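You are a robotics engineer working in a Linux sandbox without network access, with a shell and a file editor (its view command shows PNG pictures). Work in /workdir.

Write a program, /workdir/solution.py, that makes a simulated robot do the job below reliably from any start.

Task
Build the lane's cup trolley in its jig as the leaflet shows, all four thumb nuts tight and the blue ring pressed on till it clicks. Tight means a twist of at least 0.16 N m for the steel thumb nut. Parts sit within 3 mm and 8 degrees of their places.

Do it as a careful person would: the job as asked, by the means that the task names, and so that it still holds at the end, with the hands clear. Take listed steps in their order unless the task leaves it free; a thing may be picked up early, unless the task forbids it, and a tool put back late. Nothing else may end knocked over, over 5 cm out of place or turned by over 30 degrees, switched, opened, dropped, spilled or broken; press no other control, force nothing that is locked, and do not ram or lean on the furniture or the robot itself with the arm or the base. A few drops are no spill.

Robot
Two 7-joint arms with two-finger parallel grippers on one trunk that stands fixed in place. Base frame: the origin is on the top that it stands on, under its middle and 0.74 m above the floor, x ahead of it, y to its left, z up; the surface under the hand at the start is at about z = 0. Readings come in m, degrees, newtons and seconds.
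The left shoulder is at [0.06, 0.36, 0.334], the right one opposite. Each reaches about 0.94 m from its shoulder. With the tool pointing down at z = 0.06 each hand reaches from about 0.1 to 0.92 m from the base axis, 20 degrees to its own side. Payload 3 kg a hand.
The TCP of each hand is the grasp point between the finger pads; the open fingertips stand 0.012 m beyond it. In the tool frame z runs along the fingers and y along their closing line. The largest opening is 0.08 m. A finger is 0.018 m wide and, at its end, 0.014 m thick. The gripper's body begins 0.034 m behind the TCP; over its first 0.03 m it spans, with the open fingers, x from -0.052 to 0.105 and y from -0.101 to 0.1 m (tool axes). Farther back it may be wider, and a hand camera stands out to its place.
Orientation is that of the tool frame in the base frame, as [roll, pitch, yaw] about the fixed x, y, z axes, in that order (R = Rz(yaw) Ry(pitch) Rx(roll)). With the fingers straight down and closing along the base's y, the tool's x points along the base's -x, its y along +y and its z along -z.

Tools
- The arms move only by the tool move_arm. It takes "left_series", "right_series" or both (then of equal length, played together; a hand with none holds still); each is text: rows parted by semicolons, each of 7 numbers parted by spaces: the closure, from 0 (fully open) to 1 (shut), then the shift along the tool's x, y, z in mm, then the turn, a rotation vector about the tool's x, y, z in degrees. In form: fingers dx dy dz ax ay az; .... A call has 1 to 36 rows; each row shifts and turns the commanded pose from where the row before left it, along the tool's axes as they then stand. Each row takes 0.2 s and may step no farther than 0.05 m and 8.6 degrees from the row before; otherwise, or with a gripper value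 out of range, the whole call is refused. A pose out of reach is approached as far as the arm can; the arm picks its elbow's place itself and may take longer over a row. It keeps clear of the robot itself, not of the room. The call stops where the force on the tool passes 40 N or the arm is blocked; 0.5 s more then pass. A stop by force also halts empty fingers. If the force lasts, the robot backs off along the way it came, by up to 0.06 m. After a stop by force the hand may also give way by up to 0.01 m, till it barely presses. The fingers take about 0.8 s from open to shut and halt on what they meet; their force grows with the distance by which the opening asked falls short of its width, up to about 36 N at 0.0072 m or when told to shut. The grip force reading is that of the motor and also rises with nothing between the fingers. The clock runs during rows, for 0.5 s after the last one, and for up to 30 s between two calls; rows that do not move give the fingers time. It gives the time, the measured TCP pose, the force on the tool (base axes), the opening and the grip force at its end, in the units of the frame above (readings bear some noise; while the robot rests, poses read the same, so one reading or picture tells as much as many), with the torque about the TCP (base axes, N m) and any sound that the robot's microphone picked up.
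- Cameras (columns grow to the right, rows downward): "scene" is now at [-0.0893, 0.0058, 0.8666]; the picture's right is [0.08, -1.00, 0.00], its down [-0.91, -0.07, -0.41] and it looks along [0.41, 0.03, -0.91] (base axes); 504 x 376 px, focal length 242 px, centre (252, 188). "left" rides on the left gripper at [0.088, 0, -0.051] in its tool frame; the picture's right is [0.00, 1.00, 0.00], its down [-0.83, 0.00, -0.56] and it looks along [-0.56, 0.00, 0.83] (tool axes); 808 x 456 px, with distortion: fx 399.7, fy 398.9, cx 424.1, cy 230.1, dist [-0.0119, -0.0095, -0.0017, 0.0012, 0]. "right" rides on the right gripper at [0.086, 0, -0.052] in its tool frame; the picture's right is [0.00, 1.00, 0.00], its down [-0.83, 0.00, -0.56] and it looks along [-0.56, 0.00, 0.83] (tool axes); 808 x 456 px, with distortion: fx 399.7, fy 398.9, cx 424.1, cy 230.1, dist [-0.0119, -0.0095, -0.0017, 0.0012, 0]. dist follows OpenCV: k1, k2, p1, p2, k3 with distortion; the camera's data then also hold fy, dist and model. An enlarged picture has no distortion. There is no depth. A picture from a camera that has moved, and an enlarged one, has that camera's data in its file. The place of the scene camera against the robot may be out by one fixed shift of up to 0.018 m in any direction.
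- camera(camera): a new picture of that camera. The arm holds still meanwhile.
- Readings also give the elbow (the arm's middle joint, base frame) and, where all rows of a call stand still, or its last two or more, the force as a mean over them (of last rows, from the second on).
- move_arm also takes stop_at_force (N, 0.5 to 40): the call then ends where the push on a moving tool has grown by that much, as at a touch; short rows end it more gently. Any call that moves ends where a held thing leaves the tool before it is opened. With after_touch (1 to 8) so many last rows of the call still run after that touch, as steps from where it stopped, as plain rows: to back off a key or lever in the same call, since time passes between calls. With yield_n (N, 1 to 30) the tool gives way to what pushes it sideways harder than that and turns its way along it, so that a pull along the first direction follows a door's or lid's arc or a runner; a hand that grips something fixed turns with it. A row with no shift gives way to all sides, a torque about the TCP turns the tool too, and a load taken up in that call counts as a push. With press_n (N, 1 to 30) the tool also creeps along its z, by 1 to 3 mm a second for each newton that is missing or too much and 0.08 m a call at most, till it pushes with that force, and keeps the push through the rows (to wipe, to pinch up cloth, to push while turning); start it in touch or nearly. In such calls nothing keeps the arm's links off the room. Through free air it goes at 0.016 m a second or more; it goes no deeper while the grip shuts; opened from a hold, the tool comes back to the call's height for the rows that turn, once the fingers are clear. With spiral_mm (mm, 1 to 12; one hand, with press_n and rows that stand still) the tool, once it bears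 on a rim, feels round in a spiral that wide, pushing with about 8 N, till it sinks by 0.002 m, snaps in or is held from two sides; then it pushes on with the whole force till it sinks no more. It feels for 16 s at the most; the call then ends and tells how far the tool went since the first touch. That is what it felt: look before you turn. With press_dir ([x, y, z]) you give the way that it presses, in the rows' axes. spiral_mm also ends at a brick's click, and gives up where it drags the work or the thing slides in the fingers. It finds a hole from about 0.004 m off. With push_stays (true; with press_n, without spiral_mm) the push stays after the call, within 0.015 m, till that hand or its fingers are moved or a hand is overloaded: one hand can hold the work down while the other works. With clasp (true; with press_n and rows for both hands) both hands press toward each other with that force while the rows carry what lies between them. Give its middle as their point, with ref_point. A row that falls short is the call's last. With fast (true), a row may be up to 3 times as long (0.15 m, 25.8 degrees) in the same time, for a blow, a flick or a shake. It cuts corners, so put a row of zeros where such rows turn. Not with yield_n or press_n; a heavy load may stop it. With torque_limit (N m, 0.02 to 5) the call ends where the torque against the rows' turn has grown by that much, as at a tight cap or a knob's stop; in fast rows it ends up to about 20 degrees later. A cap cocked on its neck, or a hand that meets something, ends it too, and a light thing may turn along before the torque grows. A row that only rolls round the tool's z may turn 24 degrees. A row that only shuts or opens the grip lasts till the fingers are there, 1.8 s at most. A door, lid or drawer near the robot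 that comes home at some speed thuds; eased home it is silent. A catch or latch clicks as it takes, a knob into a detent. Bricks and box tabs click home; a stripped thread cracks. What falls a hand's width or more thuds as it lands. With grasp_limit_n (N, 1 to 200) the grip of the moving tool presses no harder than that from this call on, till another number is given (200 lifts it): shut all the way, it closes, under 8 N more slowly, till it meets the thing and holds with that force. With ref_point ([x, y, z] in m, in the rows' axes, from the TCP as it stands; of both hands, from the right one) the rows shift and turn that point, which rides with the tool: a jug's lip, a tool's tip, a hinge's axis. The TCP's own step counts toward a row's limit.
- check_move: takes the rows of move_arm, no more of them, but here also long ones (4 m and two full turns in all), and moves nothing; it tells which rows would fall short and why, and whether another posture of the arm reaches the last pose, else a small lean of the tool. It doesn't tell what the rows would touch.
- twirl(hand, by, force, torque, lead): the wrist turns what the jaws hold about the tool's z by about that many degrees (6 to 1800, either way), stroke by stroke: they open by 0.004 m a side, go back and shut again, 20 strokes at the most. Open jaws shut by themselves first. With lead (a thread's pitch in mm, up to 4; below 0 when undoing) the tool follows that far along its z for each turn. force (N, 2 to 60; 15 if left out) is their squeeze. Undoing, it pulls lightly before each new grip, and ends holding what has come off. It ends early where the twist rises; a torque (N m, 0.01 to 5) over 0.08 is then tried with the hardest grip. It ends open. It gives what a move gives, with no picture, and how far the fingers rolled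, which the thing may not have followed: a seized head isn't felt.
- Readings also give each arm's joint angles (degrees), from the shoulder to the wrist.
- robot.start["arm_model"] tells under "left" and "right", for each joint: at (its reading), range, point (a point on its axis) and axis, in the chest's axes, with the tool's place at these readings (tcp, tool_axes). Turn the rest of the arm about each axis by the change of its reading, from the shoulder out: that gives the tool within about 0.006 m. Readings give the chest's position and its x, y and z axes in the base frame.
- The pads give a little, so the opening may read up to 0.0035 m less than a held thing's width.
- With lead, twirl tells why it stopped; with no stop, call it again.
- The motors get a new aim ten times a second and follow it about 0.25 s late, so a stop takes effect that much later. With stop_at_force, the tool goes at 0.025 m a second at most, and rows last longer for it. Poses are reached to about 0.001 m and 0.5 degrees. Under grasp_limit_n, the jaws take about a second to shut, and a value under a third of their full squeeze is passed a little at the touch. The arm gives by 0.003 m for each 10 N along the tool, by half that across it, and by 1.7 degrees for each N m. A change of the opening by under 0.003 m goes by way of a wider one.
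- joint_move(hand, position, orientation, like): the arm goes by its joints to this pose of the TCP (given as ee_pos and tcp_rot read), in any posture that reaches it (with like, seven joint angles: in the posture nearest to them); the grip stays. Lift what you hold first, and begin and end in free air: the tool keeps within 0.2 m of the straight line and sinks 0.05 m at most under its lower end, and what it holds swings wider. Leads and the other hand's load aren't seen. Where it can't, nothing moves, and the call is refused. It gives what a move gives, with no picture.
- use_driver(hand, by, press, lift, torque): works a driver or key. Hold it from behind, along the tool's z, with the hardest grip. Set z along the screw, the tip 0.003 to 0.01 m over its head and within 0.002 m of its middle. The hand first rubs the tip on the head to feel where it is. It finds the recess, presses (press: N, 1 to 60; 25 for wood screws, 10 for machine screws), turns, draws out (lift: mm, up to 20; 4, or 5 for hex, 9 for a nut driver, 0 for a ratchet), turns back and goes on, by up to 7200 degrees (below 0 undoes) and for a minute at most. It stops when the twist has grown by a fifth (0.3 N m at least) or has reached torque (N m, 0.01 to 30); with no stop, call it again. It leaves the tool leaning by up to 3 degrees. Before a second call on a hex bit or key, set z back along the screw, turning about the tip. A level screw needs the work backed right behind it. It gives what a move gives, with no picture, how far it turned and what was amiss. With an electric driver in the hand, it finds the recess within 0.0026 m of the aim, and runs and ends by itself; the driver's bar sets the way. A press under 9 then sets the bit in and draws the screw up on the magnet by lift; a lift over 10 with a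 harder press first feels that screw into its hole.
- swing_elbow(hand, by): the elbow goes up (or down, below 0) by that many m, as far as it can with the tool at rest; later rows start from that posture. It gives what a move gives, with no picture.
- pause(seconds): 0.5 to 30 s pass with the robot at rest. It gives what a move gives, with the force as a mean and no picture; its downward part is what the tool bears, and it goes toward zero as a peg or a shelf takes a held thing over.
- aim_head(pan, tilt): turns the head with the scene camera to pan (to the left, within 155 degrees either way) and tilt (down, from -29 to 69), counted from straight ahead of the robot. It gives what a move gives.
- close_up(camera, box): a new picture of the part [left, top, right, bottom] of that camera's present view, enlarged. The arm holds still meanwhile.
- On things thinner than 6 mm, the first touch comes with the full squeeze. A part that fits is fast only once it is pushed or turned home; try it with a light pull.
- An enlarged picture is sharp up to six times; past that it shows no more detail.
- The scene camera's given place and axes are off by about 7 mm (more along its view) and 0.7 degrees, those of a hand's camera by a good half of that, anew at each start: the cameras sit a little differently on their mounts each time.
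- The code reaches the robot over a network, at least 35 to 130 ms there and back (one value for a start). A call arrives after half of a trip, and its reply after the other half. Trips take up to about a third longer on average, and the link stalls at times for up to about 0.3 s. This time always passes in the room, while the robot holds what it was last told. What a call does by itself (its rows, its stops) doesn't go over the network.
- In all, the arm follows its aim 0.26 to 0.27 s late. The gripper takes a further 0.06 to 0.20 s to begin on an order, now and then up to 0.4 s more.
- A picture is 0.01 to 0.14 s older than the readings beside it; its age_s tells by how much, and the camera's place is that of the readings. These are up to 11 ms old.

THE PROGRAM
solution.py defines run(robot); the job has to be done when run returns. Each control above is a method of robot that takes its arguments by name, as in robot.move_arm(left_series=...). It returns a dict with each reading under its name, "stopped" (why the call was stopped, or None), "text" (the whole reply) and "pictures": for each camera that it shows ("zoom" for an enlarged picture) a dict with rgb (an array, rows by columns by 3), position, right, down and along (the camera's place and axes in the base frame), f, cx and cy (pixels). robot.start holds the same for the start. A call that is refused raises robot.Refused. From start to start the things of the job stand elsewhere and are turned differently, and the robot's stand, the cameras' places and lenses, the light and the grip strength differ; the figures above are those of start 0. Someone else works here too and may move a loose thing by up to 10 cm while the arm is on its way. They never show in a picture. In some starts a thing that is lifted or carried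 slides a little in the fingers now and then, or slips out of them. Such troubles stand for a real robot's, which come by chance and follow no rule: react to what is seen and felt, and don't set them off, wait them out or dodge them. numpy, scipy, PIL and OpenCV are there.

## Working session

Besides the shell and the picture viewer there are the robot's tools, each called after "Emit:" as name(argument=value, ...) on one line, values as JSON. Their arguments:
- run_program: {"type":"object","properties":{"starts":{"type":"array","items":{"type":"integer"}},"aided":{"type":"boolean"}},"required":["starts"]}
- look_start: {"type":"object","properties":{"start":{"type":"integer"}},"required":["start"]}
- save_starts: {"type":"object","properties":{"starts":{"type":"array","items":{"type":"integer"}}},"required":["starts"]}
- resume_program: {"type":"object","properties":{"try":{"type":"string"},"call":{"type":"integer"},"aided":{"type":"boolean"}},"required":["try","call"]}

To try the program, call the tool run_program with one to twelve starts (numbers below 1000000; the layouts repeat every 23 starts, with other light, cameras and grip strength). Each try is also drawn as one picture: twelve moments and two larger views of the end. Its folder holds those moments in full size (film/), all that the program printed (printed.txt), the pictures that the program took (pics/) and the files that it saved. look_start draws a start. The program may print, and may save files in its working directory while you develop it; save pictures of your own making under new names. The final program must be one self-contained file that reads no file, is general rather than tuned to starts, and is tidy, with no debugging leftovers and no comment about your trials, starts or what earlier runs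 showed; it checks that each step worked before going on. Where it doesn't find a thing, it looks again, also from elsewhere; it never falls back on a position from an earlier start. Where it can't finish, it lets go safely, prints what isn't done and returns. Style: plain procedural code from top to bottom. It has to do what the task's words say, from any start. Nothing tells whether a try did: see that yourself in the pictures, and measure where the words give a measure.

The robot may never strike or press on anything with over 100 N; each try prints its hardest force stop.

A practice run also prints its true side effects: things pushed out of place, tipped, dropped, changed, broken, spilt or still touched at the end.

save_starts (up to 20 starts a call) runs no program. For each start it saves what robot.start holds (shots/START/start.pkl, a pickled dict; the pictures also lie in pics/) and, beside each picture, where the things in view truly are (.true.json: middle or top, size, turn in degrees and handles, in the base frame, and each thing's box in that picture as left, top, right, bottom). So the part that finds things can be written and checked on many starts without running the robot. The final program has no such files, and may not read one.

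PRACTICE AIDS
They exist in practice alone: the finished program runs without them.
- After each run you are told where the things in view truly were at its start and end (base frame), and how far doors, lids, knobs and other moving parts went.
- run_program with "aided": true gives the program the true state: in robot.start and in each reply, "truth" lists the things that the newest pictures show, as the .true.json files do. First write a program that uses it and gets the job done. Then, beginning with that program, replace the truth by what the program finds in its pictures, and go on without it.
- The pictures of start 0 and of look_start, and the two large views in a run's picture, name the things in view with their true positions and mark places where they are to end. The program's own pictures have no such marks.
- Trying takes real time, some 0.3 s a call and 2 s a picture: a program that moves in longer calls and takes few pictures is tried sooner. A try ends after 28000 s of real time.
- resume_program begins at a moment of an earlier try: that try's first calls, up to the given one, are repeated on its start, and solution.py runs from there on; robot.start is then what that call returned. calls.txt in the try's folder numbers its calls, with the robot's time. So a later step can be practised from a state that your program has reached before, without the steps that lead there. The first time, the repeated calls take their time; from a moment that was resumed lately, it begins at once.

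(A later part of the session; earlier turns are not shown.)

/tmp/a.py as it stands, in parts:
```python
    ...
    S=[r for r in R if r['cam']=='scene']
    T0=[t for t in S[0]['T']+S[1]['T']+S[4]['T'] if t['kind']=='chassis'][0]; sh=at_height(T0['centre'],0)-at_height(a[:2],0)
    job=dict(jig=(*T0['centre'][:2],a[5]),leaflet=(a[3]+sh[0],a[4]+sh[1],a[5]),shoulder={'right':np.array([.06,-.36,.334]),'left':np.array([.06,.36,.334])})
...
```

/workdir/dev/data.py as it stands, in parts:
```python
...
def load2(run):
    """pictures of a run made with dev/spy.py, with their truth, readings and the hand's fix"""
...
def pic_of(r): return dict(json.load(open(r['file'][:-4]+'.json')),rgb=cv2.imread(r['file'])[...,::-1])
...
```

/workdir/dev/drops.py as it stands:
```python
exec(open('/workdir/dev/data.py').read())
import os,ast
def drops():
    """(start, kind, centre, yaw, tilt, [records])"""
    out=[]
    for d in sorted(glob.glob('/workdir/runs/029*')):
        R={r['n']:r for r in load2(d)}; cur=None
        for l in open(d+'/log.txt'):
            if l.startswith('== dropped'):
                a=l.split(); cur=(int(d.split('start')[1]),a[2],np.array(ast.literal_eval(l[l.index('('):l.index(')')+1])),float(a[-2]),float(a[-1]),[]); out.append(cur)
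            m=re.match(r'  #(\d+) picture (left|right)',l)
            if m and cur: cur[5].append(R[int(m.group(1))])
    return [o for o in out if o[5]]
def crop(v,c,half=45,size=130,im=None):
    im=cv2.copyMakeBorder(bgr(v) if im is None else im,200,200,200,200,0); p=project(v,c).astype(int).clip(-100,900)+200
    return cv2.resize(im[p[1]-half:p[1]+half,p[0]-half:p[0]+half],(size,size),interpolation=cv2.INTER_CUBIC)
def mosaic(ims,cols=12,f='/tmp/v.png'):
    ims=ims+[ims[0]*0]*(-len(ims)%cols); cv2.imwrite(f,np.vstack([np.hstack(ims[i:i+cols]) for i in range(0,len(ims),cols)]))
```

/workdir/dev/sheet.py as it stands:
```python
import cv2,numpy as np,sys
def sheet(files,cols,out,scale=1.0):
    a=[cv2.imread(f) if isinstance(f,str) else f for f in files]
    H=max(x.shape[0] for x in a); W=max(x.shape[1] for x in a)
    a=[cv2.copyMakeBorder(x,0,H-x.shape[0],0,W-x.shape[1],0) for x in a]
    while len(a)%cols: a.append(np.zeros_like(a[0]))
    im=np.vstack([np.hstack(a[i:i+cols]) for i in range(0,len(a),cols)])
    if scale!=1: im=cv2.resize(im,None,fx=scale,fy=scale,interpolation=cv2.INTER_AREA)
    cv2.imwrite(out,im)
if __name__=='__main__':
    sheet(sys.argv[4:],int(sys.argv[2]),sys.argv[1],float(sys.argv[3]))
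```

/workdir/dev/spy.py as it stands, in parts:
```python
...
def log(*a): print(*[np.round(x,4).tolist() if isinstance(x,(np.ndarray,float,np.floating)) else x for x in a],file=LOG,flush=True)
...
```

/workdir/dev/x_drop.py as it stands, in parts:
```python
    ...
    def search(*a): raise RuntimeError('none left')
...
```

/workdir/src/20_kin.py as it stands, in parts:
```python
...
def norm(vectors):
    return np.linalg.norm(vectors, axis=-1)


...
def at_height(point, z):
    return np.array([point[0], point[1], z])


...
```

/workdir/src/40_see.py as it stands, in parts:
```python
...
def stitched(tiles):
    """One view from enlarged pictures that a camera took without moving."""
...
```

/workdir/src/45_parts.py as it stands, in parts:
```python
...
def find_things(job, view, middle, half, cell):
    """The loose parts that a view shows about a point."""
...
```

```bash
cd /workdir; cat dev/data.py dev/w.sh; ls; ls runs 2>/dev/null | tail -30; diff dev/src_028/45_parts.py src/45_parts.py | grep '^<' | head -80
```

```text
import sys,pickle,glob,cv2,numpy as np
sys.path.insert(0,'/workdir/dev')
from sheet import sheet
exec(''.join(open(f).read() for f in sorted(glob.glob('/workdir/src/[1-6]*.py'))))
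np.set_printoptions(suppress=True,precision=4,linewidth=200)
NAMES={'belt clamp':'clamp','sensor tag':'tag','brass bush':'bush','guide wheel':'wheel','trolley deck':'deck','steel thumb nut':'nut','cup ring':'ring','leaflet':'leaflet','trolley chassis':'chassis'}
def load(run):
    S=pickle.load(open(run+'/saved.pkl','rb'))
    for s in S:
        s['pic']['rgb']=cv2.imdecode(s['pic']['rgb'],1)
        T=s.get('truth') or []; T=T['things'] if isinstance(T,dict) else T
        s['T']=[dict(t,kind=NAMES.get(t['name'],t['name'])) for t in T]
    return S
log=lambda *a:None
import json,re
def load2(run):
    """pictures of a run made with dev/spy.py, with their truth, readings and the hand's fix"""
    R=pickle.load(open(run+'/rec.pkl','rb')); F=sorted(glob.glob(run+'/pics/*_zoom.png'),key=lambda f:int(f.split('/')[-1].split('_')[0]))[-len(R):]
    L=open(run+'/log.txt').read().split('\n'); fix={}; last=None; tag=''; tags={}
    for l in L:
        m=re.match(r'  #(\d+) picture (\w+)',l)
        if m: last=m.group(2); tags[int(m.group(1))]=tag; tag='after'
        if l.startswith('=='): tag=' '.join(l.split()[1:3])
        if l.startswith('jig fit'): fix[last]=np.array(json.loads(l[8:l.index(']')+1]))[:6]/1000
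    for r,f in zip(R,F):
        r['file']=f; r['tag']=tags.get(r['n'],''); r['fix']=fix.get(r['cam'],np.zeros(6)); r['T']=[dict(t,kind=NAMES.get(t['name'],t['name'])) for t in r['truth']]
    return R
def pic_of(r): return dict(json.load(open(r['file'][:-4]+'.json')),rgb=cv2.imread(r['file'])[...,::-1])
def view2(r):
    p=pic_of(r); v=remounted(view_of(p,balanced(p['rgb'])),r['fix']); pos,ax=tool_pose(r,r['cam'])
    return dict(v,clear_rows=project(v,pos+ax@[0.012,0,FINGERTIP])[1])
def bgr(v): return (np.clip(v['rgb'],0,1)*255).astype(np.uint8)[...,::-1].copy()
#!/bin/sh
# w.sh RUN FROM TO : log between call numbers, compact
sed -e 's/np.float64//g; s/np.int64//g; s/, /,/g' runs/$1/log.txt | awk -v a=$2 -v b=$3 '/^  #/{n=substr($1,2)+0} n>=a&&n<=b' | sed -e "s/'stops so far[^']*',\?//; s/\[\]//; s/; the commanded pose.*//; s/ {} / /; s/stopped in row/stop/; s/ hand): the/)/; s/force on the tool/F/; s/(the readings are from after the stop)//" | { if [ -z "$J" ]; then sed -E 's/ \[-?[0-9]+(,-?[0-9]+){6}\]//'; else cat; fi; } | cut -c1-${W:-190}
__pycache__
build.sh
dev
log.txt
pics
runs
shots
solution.py
src
start0
022_start3
022_start6
023_start3
024_start3
025_start3
026_start3
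027_start3
028_start1
028_start10
028_start11
028_start12
028_start13
028_start14
028_start3
028_start4
028_start5
028_start7
028_start8
028_start9
029_start0
029_start15
029_start16
029_start17
029_start18
029_start19
029_start20
029_start21
029_start22
029_start25
029_start6
< def loose(kind, foot, axes, miss, contour=None):
<     return dict(kind=kind, foot=foot, axes=axes, miss=miss, contour=contour, tries=0, clutter=np.zeros((0, 4)))
<     part = PARTS[kind]
<     if kind == "clamp":
<         return np.vstack([grid([-1, 1], [-1, 1]) * [CLAMP_LENGTH / 2, part["width"] / 2, 0] + [0, 0, z]
<                           for z in (0, part["height"])])
<     if kind == "bush":
<         return np.vstack([circle(part["radius"], 0), circle(part["radius"], 0.005), circle(0.006, part["height"])])
<     return np.vstack([circle(part["width"] / 2, 0), circle(part["width"] / 2, part["height"])])
<         yield loose(kind, *standing(numbers), miss, contour)
< def settle_coloured(view, thing):
<     """Lays a part on its side if that matches its picture better."""
<     kind, points = thing["kind"], outline_of(thing["kind"])
<     tipped = turn(0, 90) if kind == "clamp" else turn(1, 99.5 if kind == "bush" else 90)
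< 
<     def lying(numbers):
<         axes = turn(2, np.degrees(numbers[2])) @ tipped
<         return at_height(numbers[:2] - (axes @ middle_of(kind))[:2], -(points @ axes[2]).min()), axes
< 
<     numbers, miss = min((fit_outline(view, thing["contour"], points, np.r_[thing["foot"][:2], heading], lying)
<                          for heading in np.radians(np.arange(0, 360, 45))), key=lambda fit: fit[1])
<     log('   standing', thing['miss'] * 1000, 'lying', miss * 1000, np.degrees(numbers[2]))  # dev
<     if not holes_on_top(view, thing) if kind == "clamp" else miss < 0.75 * thing["miss"]:
<         thing["foot"], thing["axes"] = lying(numbers)
<         thing["miss"] = miss
<     """Grey discs with bench around them."""
<     top = circle(PARTS["nut"]["width"] / 2, PARTS["nut"]["height"], 48)
<     points, bench, grey, _ = from_above(view, middle, half, cell, top[0, 2])
<     face = np.min([ring_mean(grey, cell, 0.005, 0.0095, heading, 31) for heading in range(0, 360, 60)], 0)
<     score = face * ring_mean(bench, cell, 0.0125, 0.016)
< 
<     def place(numbers, _):
<         return view, top + at_height(numbers, 0), circle(1, 0, 48), np.zeros(48), np.ones(48, bool)
< 
<     for at in peaks(score, 0.4, round(0.02 / cell)):
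<         numbers, share = fit_edges([view], points[at][:2], place, 300, (3, 2))
<         miss = 0.003 * (1 - share) + 0.004 * (1 - score[at])
<         if miss < 0.003:
<             yield loose("nut", at_height(numbers, 0), np.eye(3), miss)
```

```bash
cd /workdir; sed -i "s/T0=\[t for t in S\[0\]\['T'\]+S\[1\]\['T'\]+S\[4\]\['T'\] if/T0=[t for r in R for t in r['T'] if/" /tmp/a.py; time python3 /tmp/a.py
```

```text
_start0 | 4/4 [(0.0),(0.0),(0.1),(0.5)] fp 3 [((2.5),0.22,-0.09),((2.6),0.07,-0.02)] | 1/2 [(0.1)] fp 8 [((2.5),0.33,-0.08),((2.5),0.28,-0.03)]
start15 | 4/4 [(0.0),(0.0),(0.0),(0.5)] fp 7 [((2.5),0.22,-0.08),((2.5),0.28,-0.03)] | 3/4 [(0.0),(0.1),(0.2)] fp 8 [((2.5),0.28,-0.03),((2.5),0.22,-0.08)]
start16 | 4/4 [(0.0),(0.0),(0.1),(0.1)] fp 8 [((2.5),0.33,-0.08),((2.5),0.28,-0.03)] | 3/3 [(0.0),(0.0),(1.2)] fp 8 [((2.5),0.33,-0.08),((2.5),0.28,-0.03)]
start17 | 4/4 [(0.0),(0.0),(0.0),(0.2)] fp 5 [((2.5),0.23,-0.08),((2.5),0.27,-0.13)] | 2/3 [(1.2),(2.6)] fp 8 [((2.5),0.23,-0.08),((2.5),0.28,-0.03)]
start18 | 4/4 [(0.0),(0.0),(0.0),(0.2)] fp 2 [((2.6),0.09,0.02),((2.7),0.47,-0.29)] | 3/4 [(0.0),(1.3),(1.8)] fp 9 [((2.5),0.33,-0.08),((2.5),0.23,-0.08)]
start19 | 4/4 [(0.0),(0.0),(0.9),(1.1)] fp 3 [((2.5),0.22,-0.08),((2.6),0.08,0.02)] | 4/4 [(0.0),(0.0),(1.1),(2.0)] fp 8 [((2.4),0.32,-0.08),((2.5),0.22,-0.09)]
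start20 | 4/4 [(0.0),(0.0),(0.0),(0.0)] fp 9 [((2.5),0.32,-0.08),((2.5),0.22,-0.09)] | 4/4 [(0.0),(0.0),(0.1),(1.2)] fp 8 [((2.5),0.22,-0.08),((2.5),0.28,-0.03)]
start21 | 4/4 [(0.0),(0.1),(0.1),(0.3)] fp 6 [((2.5),0.24,-0.16),((2.5),0.24,-0.06)] | 3/3 [(0.0),(0.0),(0.0)] fp 8 [((2.5),0.24,-0.16),((2.5),0.19,-0.12)]
start22 | 4/4 [(0.0),(0.0),(0.0),(0.1)] fp 7 [((2.4),0.33,-0.08),((2.5),0.28,-0.03)] | 2/3 [(0.0),(1.2)] fp 10 [((2.4),0.33,-0.08),((2.5),0.28,-0.03)]
start25 | 4/4 [(0.0),(0.0),(0.0),(0.2)] fp 8 [((2.5),0.33,-0.08),((2.5),0.23,-0.08)] | 3/3 [(0.0),(0.0),(1.2)] fp 9 [((2.5),0.23,-0.08),((2.5),0.28,-0.03)]
_start6 | 4/4 [(0.0),(0.0),(0.0),(0.0)] fp 4 [((2.5),0.22,-0.08),((2.6),0.28,-0.03)] | 2/4 [(0.1),(1.5)] fp 8 [((2.5),0.33,-0.08),((2.5),0.28,-0.03)]
real	0m41.359s
user	0m39.300s
sys	0m2.111s
```

```bash
cd /workdir; cat > /tmp/a2.py <<'E'
exec(open('dev/drops.py').read())
cv2.setNumThreads(1)
ims=[]
for d in sorted(glob.glob('runs/029*')):
    R=load2(d); L=open(d+'/log.txt').read().replace('np.float64','')
    w=re.search(r'^work \S+ (.*)',L,re.M).group(1); a=[float(x) for x in re.findall(r'-?\d+\.\d+(?:e-?\d+)?',w)]
    S=[r for r in R if r['cam']=='scene']
    T0=[t for r in R for t in r['T'] if t['kind']=='chassis'][0]; sh=at_height(T0['centre'],0)-at_height(a[:2],0)
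    job=dict(jig=(*T0['centre'][:2],a[5]),leaflet=(a[3]+sh[0],a[4]+sh[1],a[5]),shoulder={'right':np.array([.06,-.36,.334]),'left':np.array([.06,.36,.334])})
    X=S[-6:]
    v=stitched([pic_of(r) for r in X]); v['place']=v['place']+sh
    T=list({tuple(t['centre']):t for r in X for t in r['T'] if t['kind'] in ('nut','tag','bush','wheel','clamp','ring','deck')}.values())
    N=[t for t in find_things(job,v,np.array([.4,0,0]),.56,.001) if t['kind']!='nut' or t['miss']<.0022]
    for t in T:
        if not any(n['kind']==t['kind'] and norm((n['foot']-t['centre'])[:2])<.02 for n in N):
            print(d[-7:],t['kind'],t['centre'],t['tilt']); ims.append(crop(v,np.array(t['centre']),50,150))
mosaic(ims,7)
E
python3 /tmp/a2.py
```

```text
_start0 nut [0.124, -0.261, 0.007] 0
_start0 bush [0.025, -0.286, 0.007] 100
start15 nut [0.469, -0.26, 0.014] 90
start16 bush [0.166, -0.353, 0.007] 100
start16 tag [0.383, -0.106, 0.007] 90
start16 bush [0.044, 0.258, 0.007] 100
start17 nut [0.362, -0.273, 0.011] 90
start17 nut [0.052, 0.295, 0.007] 180
start18 ring [0.183, 0.231, 0.011] 0
start18 nut [0.217, -0.254, 0.012] 0
start19 bush [0.094, 0.27, 0.013] 0
start21 wheel [0.164, 0.037, 0.007] 180
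start22 nut [0.137, -0.326, 0.007] 180
start25 bush [0.163, -0.309, 0.007] 100
start25 bush [0.144, -0.313, 0.007] 100
_start6 tag [0.108, 0.358, 0.01] 0
_start6 nut [0.41, -0.081, 0.011] 90
_start6 nut [0.083, -0.264, 0.007] 0
```

View /tmp/v.png

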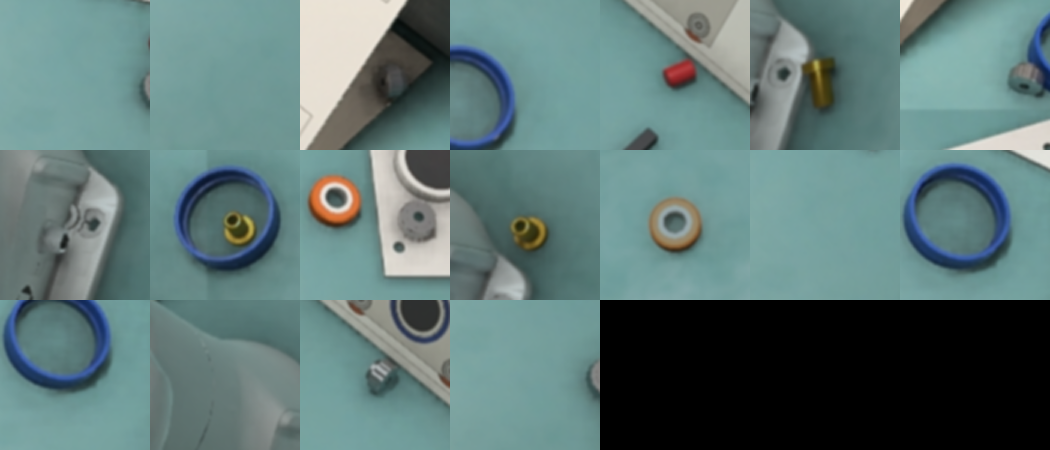

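```bash
cd /workdir; cat > /tmp/b.py <<'E'
exec(open('dev/drops.py').read())
R=load2('runs/028_start3')
H=[r for r in R if r['cam']!='scene']
ims=[cv2.imread(H[0]['file'])]+[cv2.imread([r for r in H if r['tag']=='after'][k]['file']) for k in (-9,-4,-1)]
mosaic([cv2.resize(i,(700,395)) for i in ims],2)
E
python3 /tmp/b.py
```

```text
(no output)
```

View /tmp/v.png

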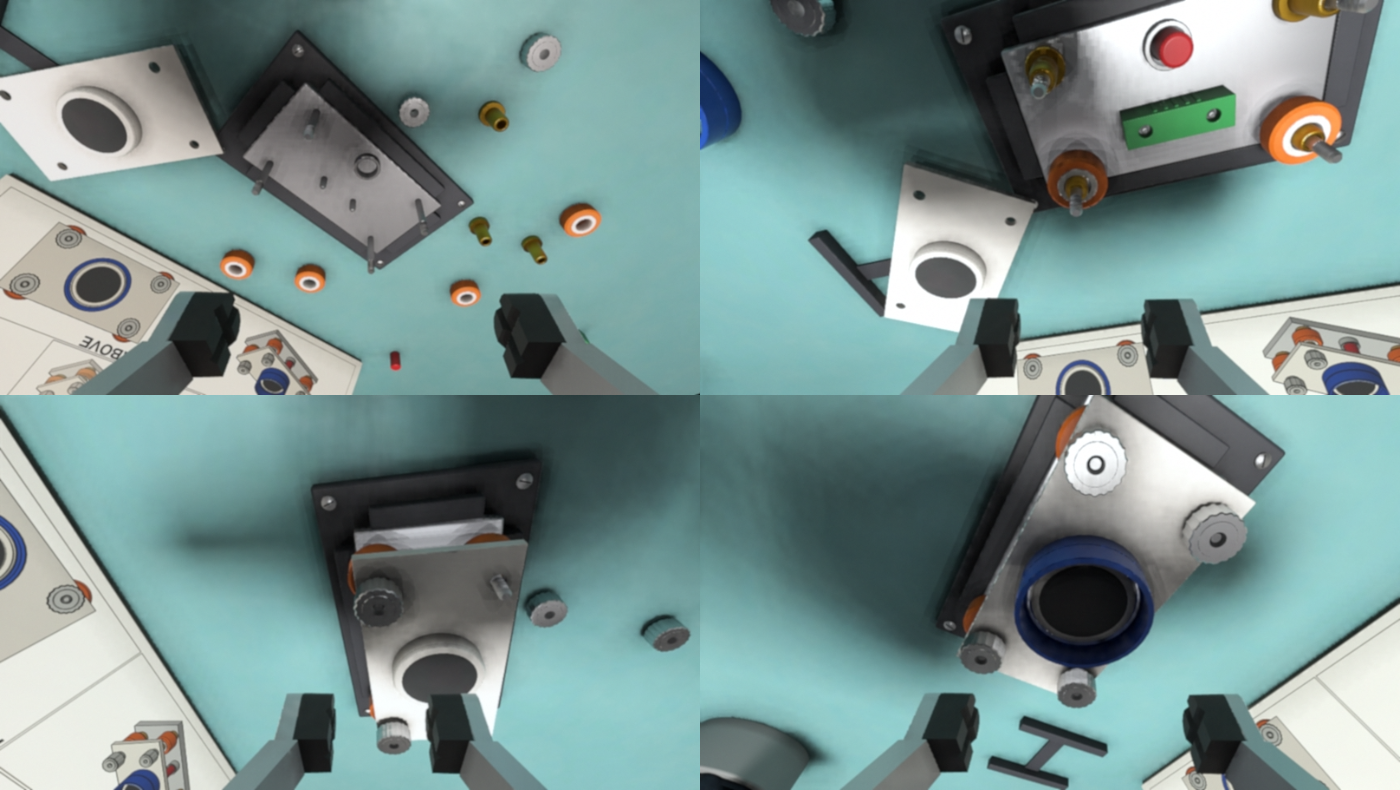

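```bash
cd /workdir; cat runs/028_*/log.txt | grep -o "'stopped[^']*'\|'heard[^']*'\|'[a-z ]*spiral[^']*'" | sed -E 's/[0-9.]+/N/g' | cut -c1-200 | sort | uniq -c | sort -rn | head -24; grep -h "proof" runs/028_start3/log.txt | head -2
```

```text
     64 'stopped in row N (left hand): the torque grew by the amount asked; the commanded pose is now the measured one'
     13 'spiral_mm'
      8 'stopped in row N (right hand): the torque grew by the amount asked; the commanded pose is now the measured one'
      8 'stopped in row N (left hand): it sank and bears again, or is held from two sides; the commanded pose is now the measured one'
      6 'heard: snap'
      5 'stopped in row N (left hand): the force on the tool passed its limit at N N (the readings are from after the stop); the commanded pose is now the measured one'
      5 'stopped (right hand): the force on the tool passed its limit at N N (the readings are from after the stop); the commanded pose is now the measured one'
      3 'stopped in row N (right hand): it sank and bears again, or is held from two sides; the commanded pose is now the measured one'
      1 'stopped in row N (left hand): the held thing left the tool; the commanded pose is now the measured one'
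      1 'stopped (right hand): the held thing left the tool; the commanded pose is now the measured one'
      1 'stopped (left hand): the held thing left the tool; the commanded pose is now the measured one'
      1 'stopped (left hand): the force on the tool passed its limit at N N (the readings are from after the stop); the commanded pose is now the measured one'
      1 'heard: thud'
   proof stopped in row 3 (left hand): the torque grew by the amount asked; the commanded pose is now the measured one
   proof stopped in row 3 (left hand): the torque grew by the amount asked; the commanded pose is now the measured one
```

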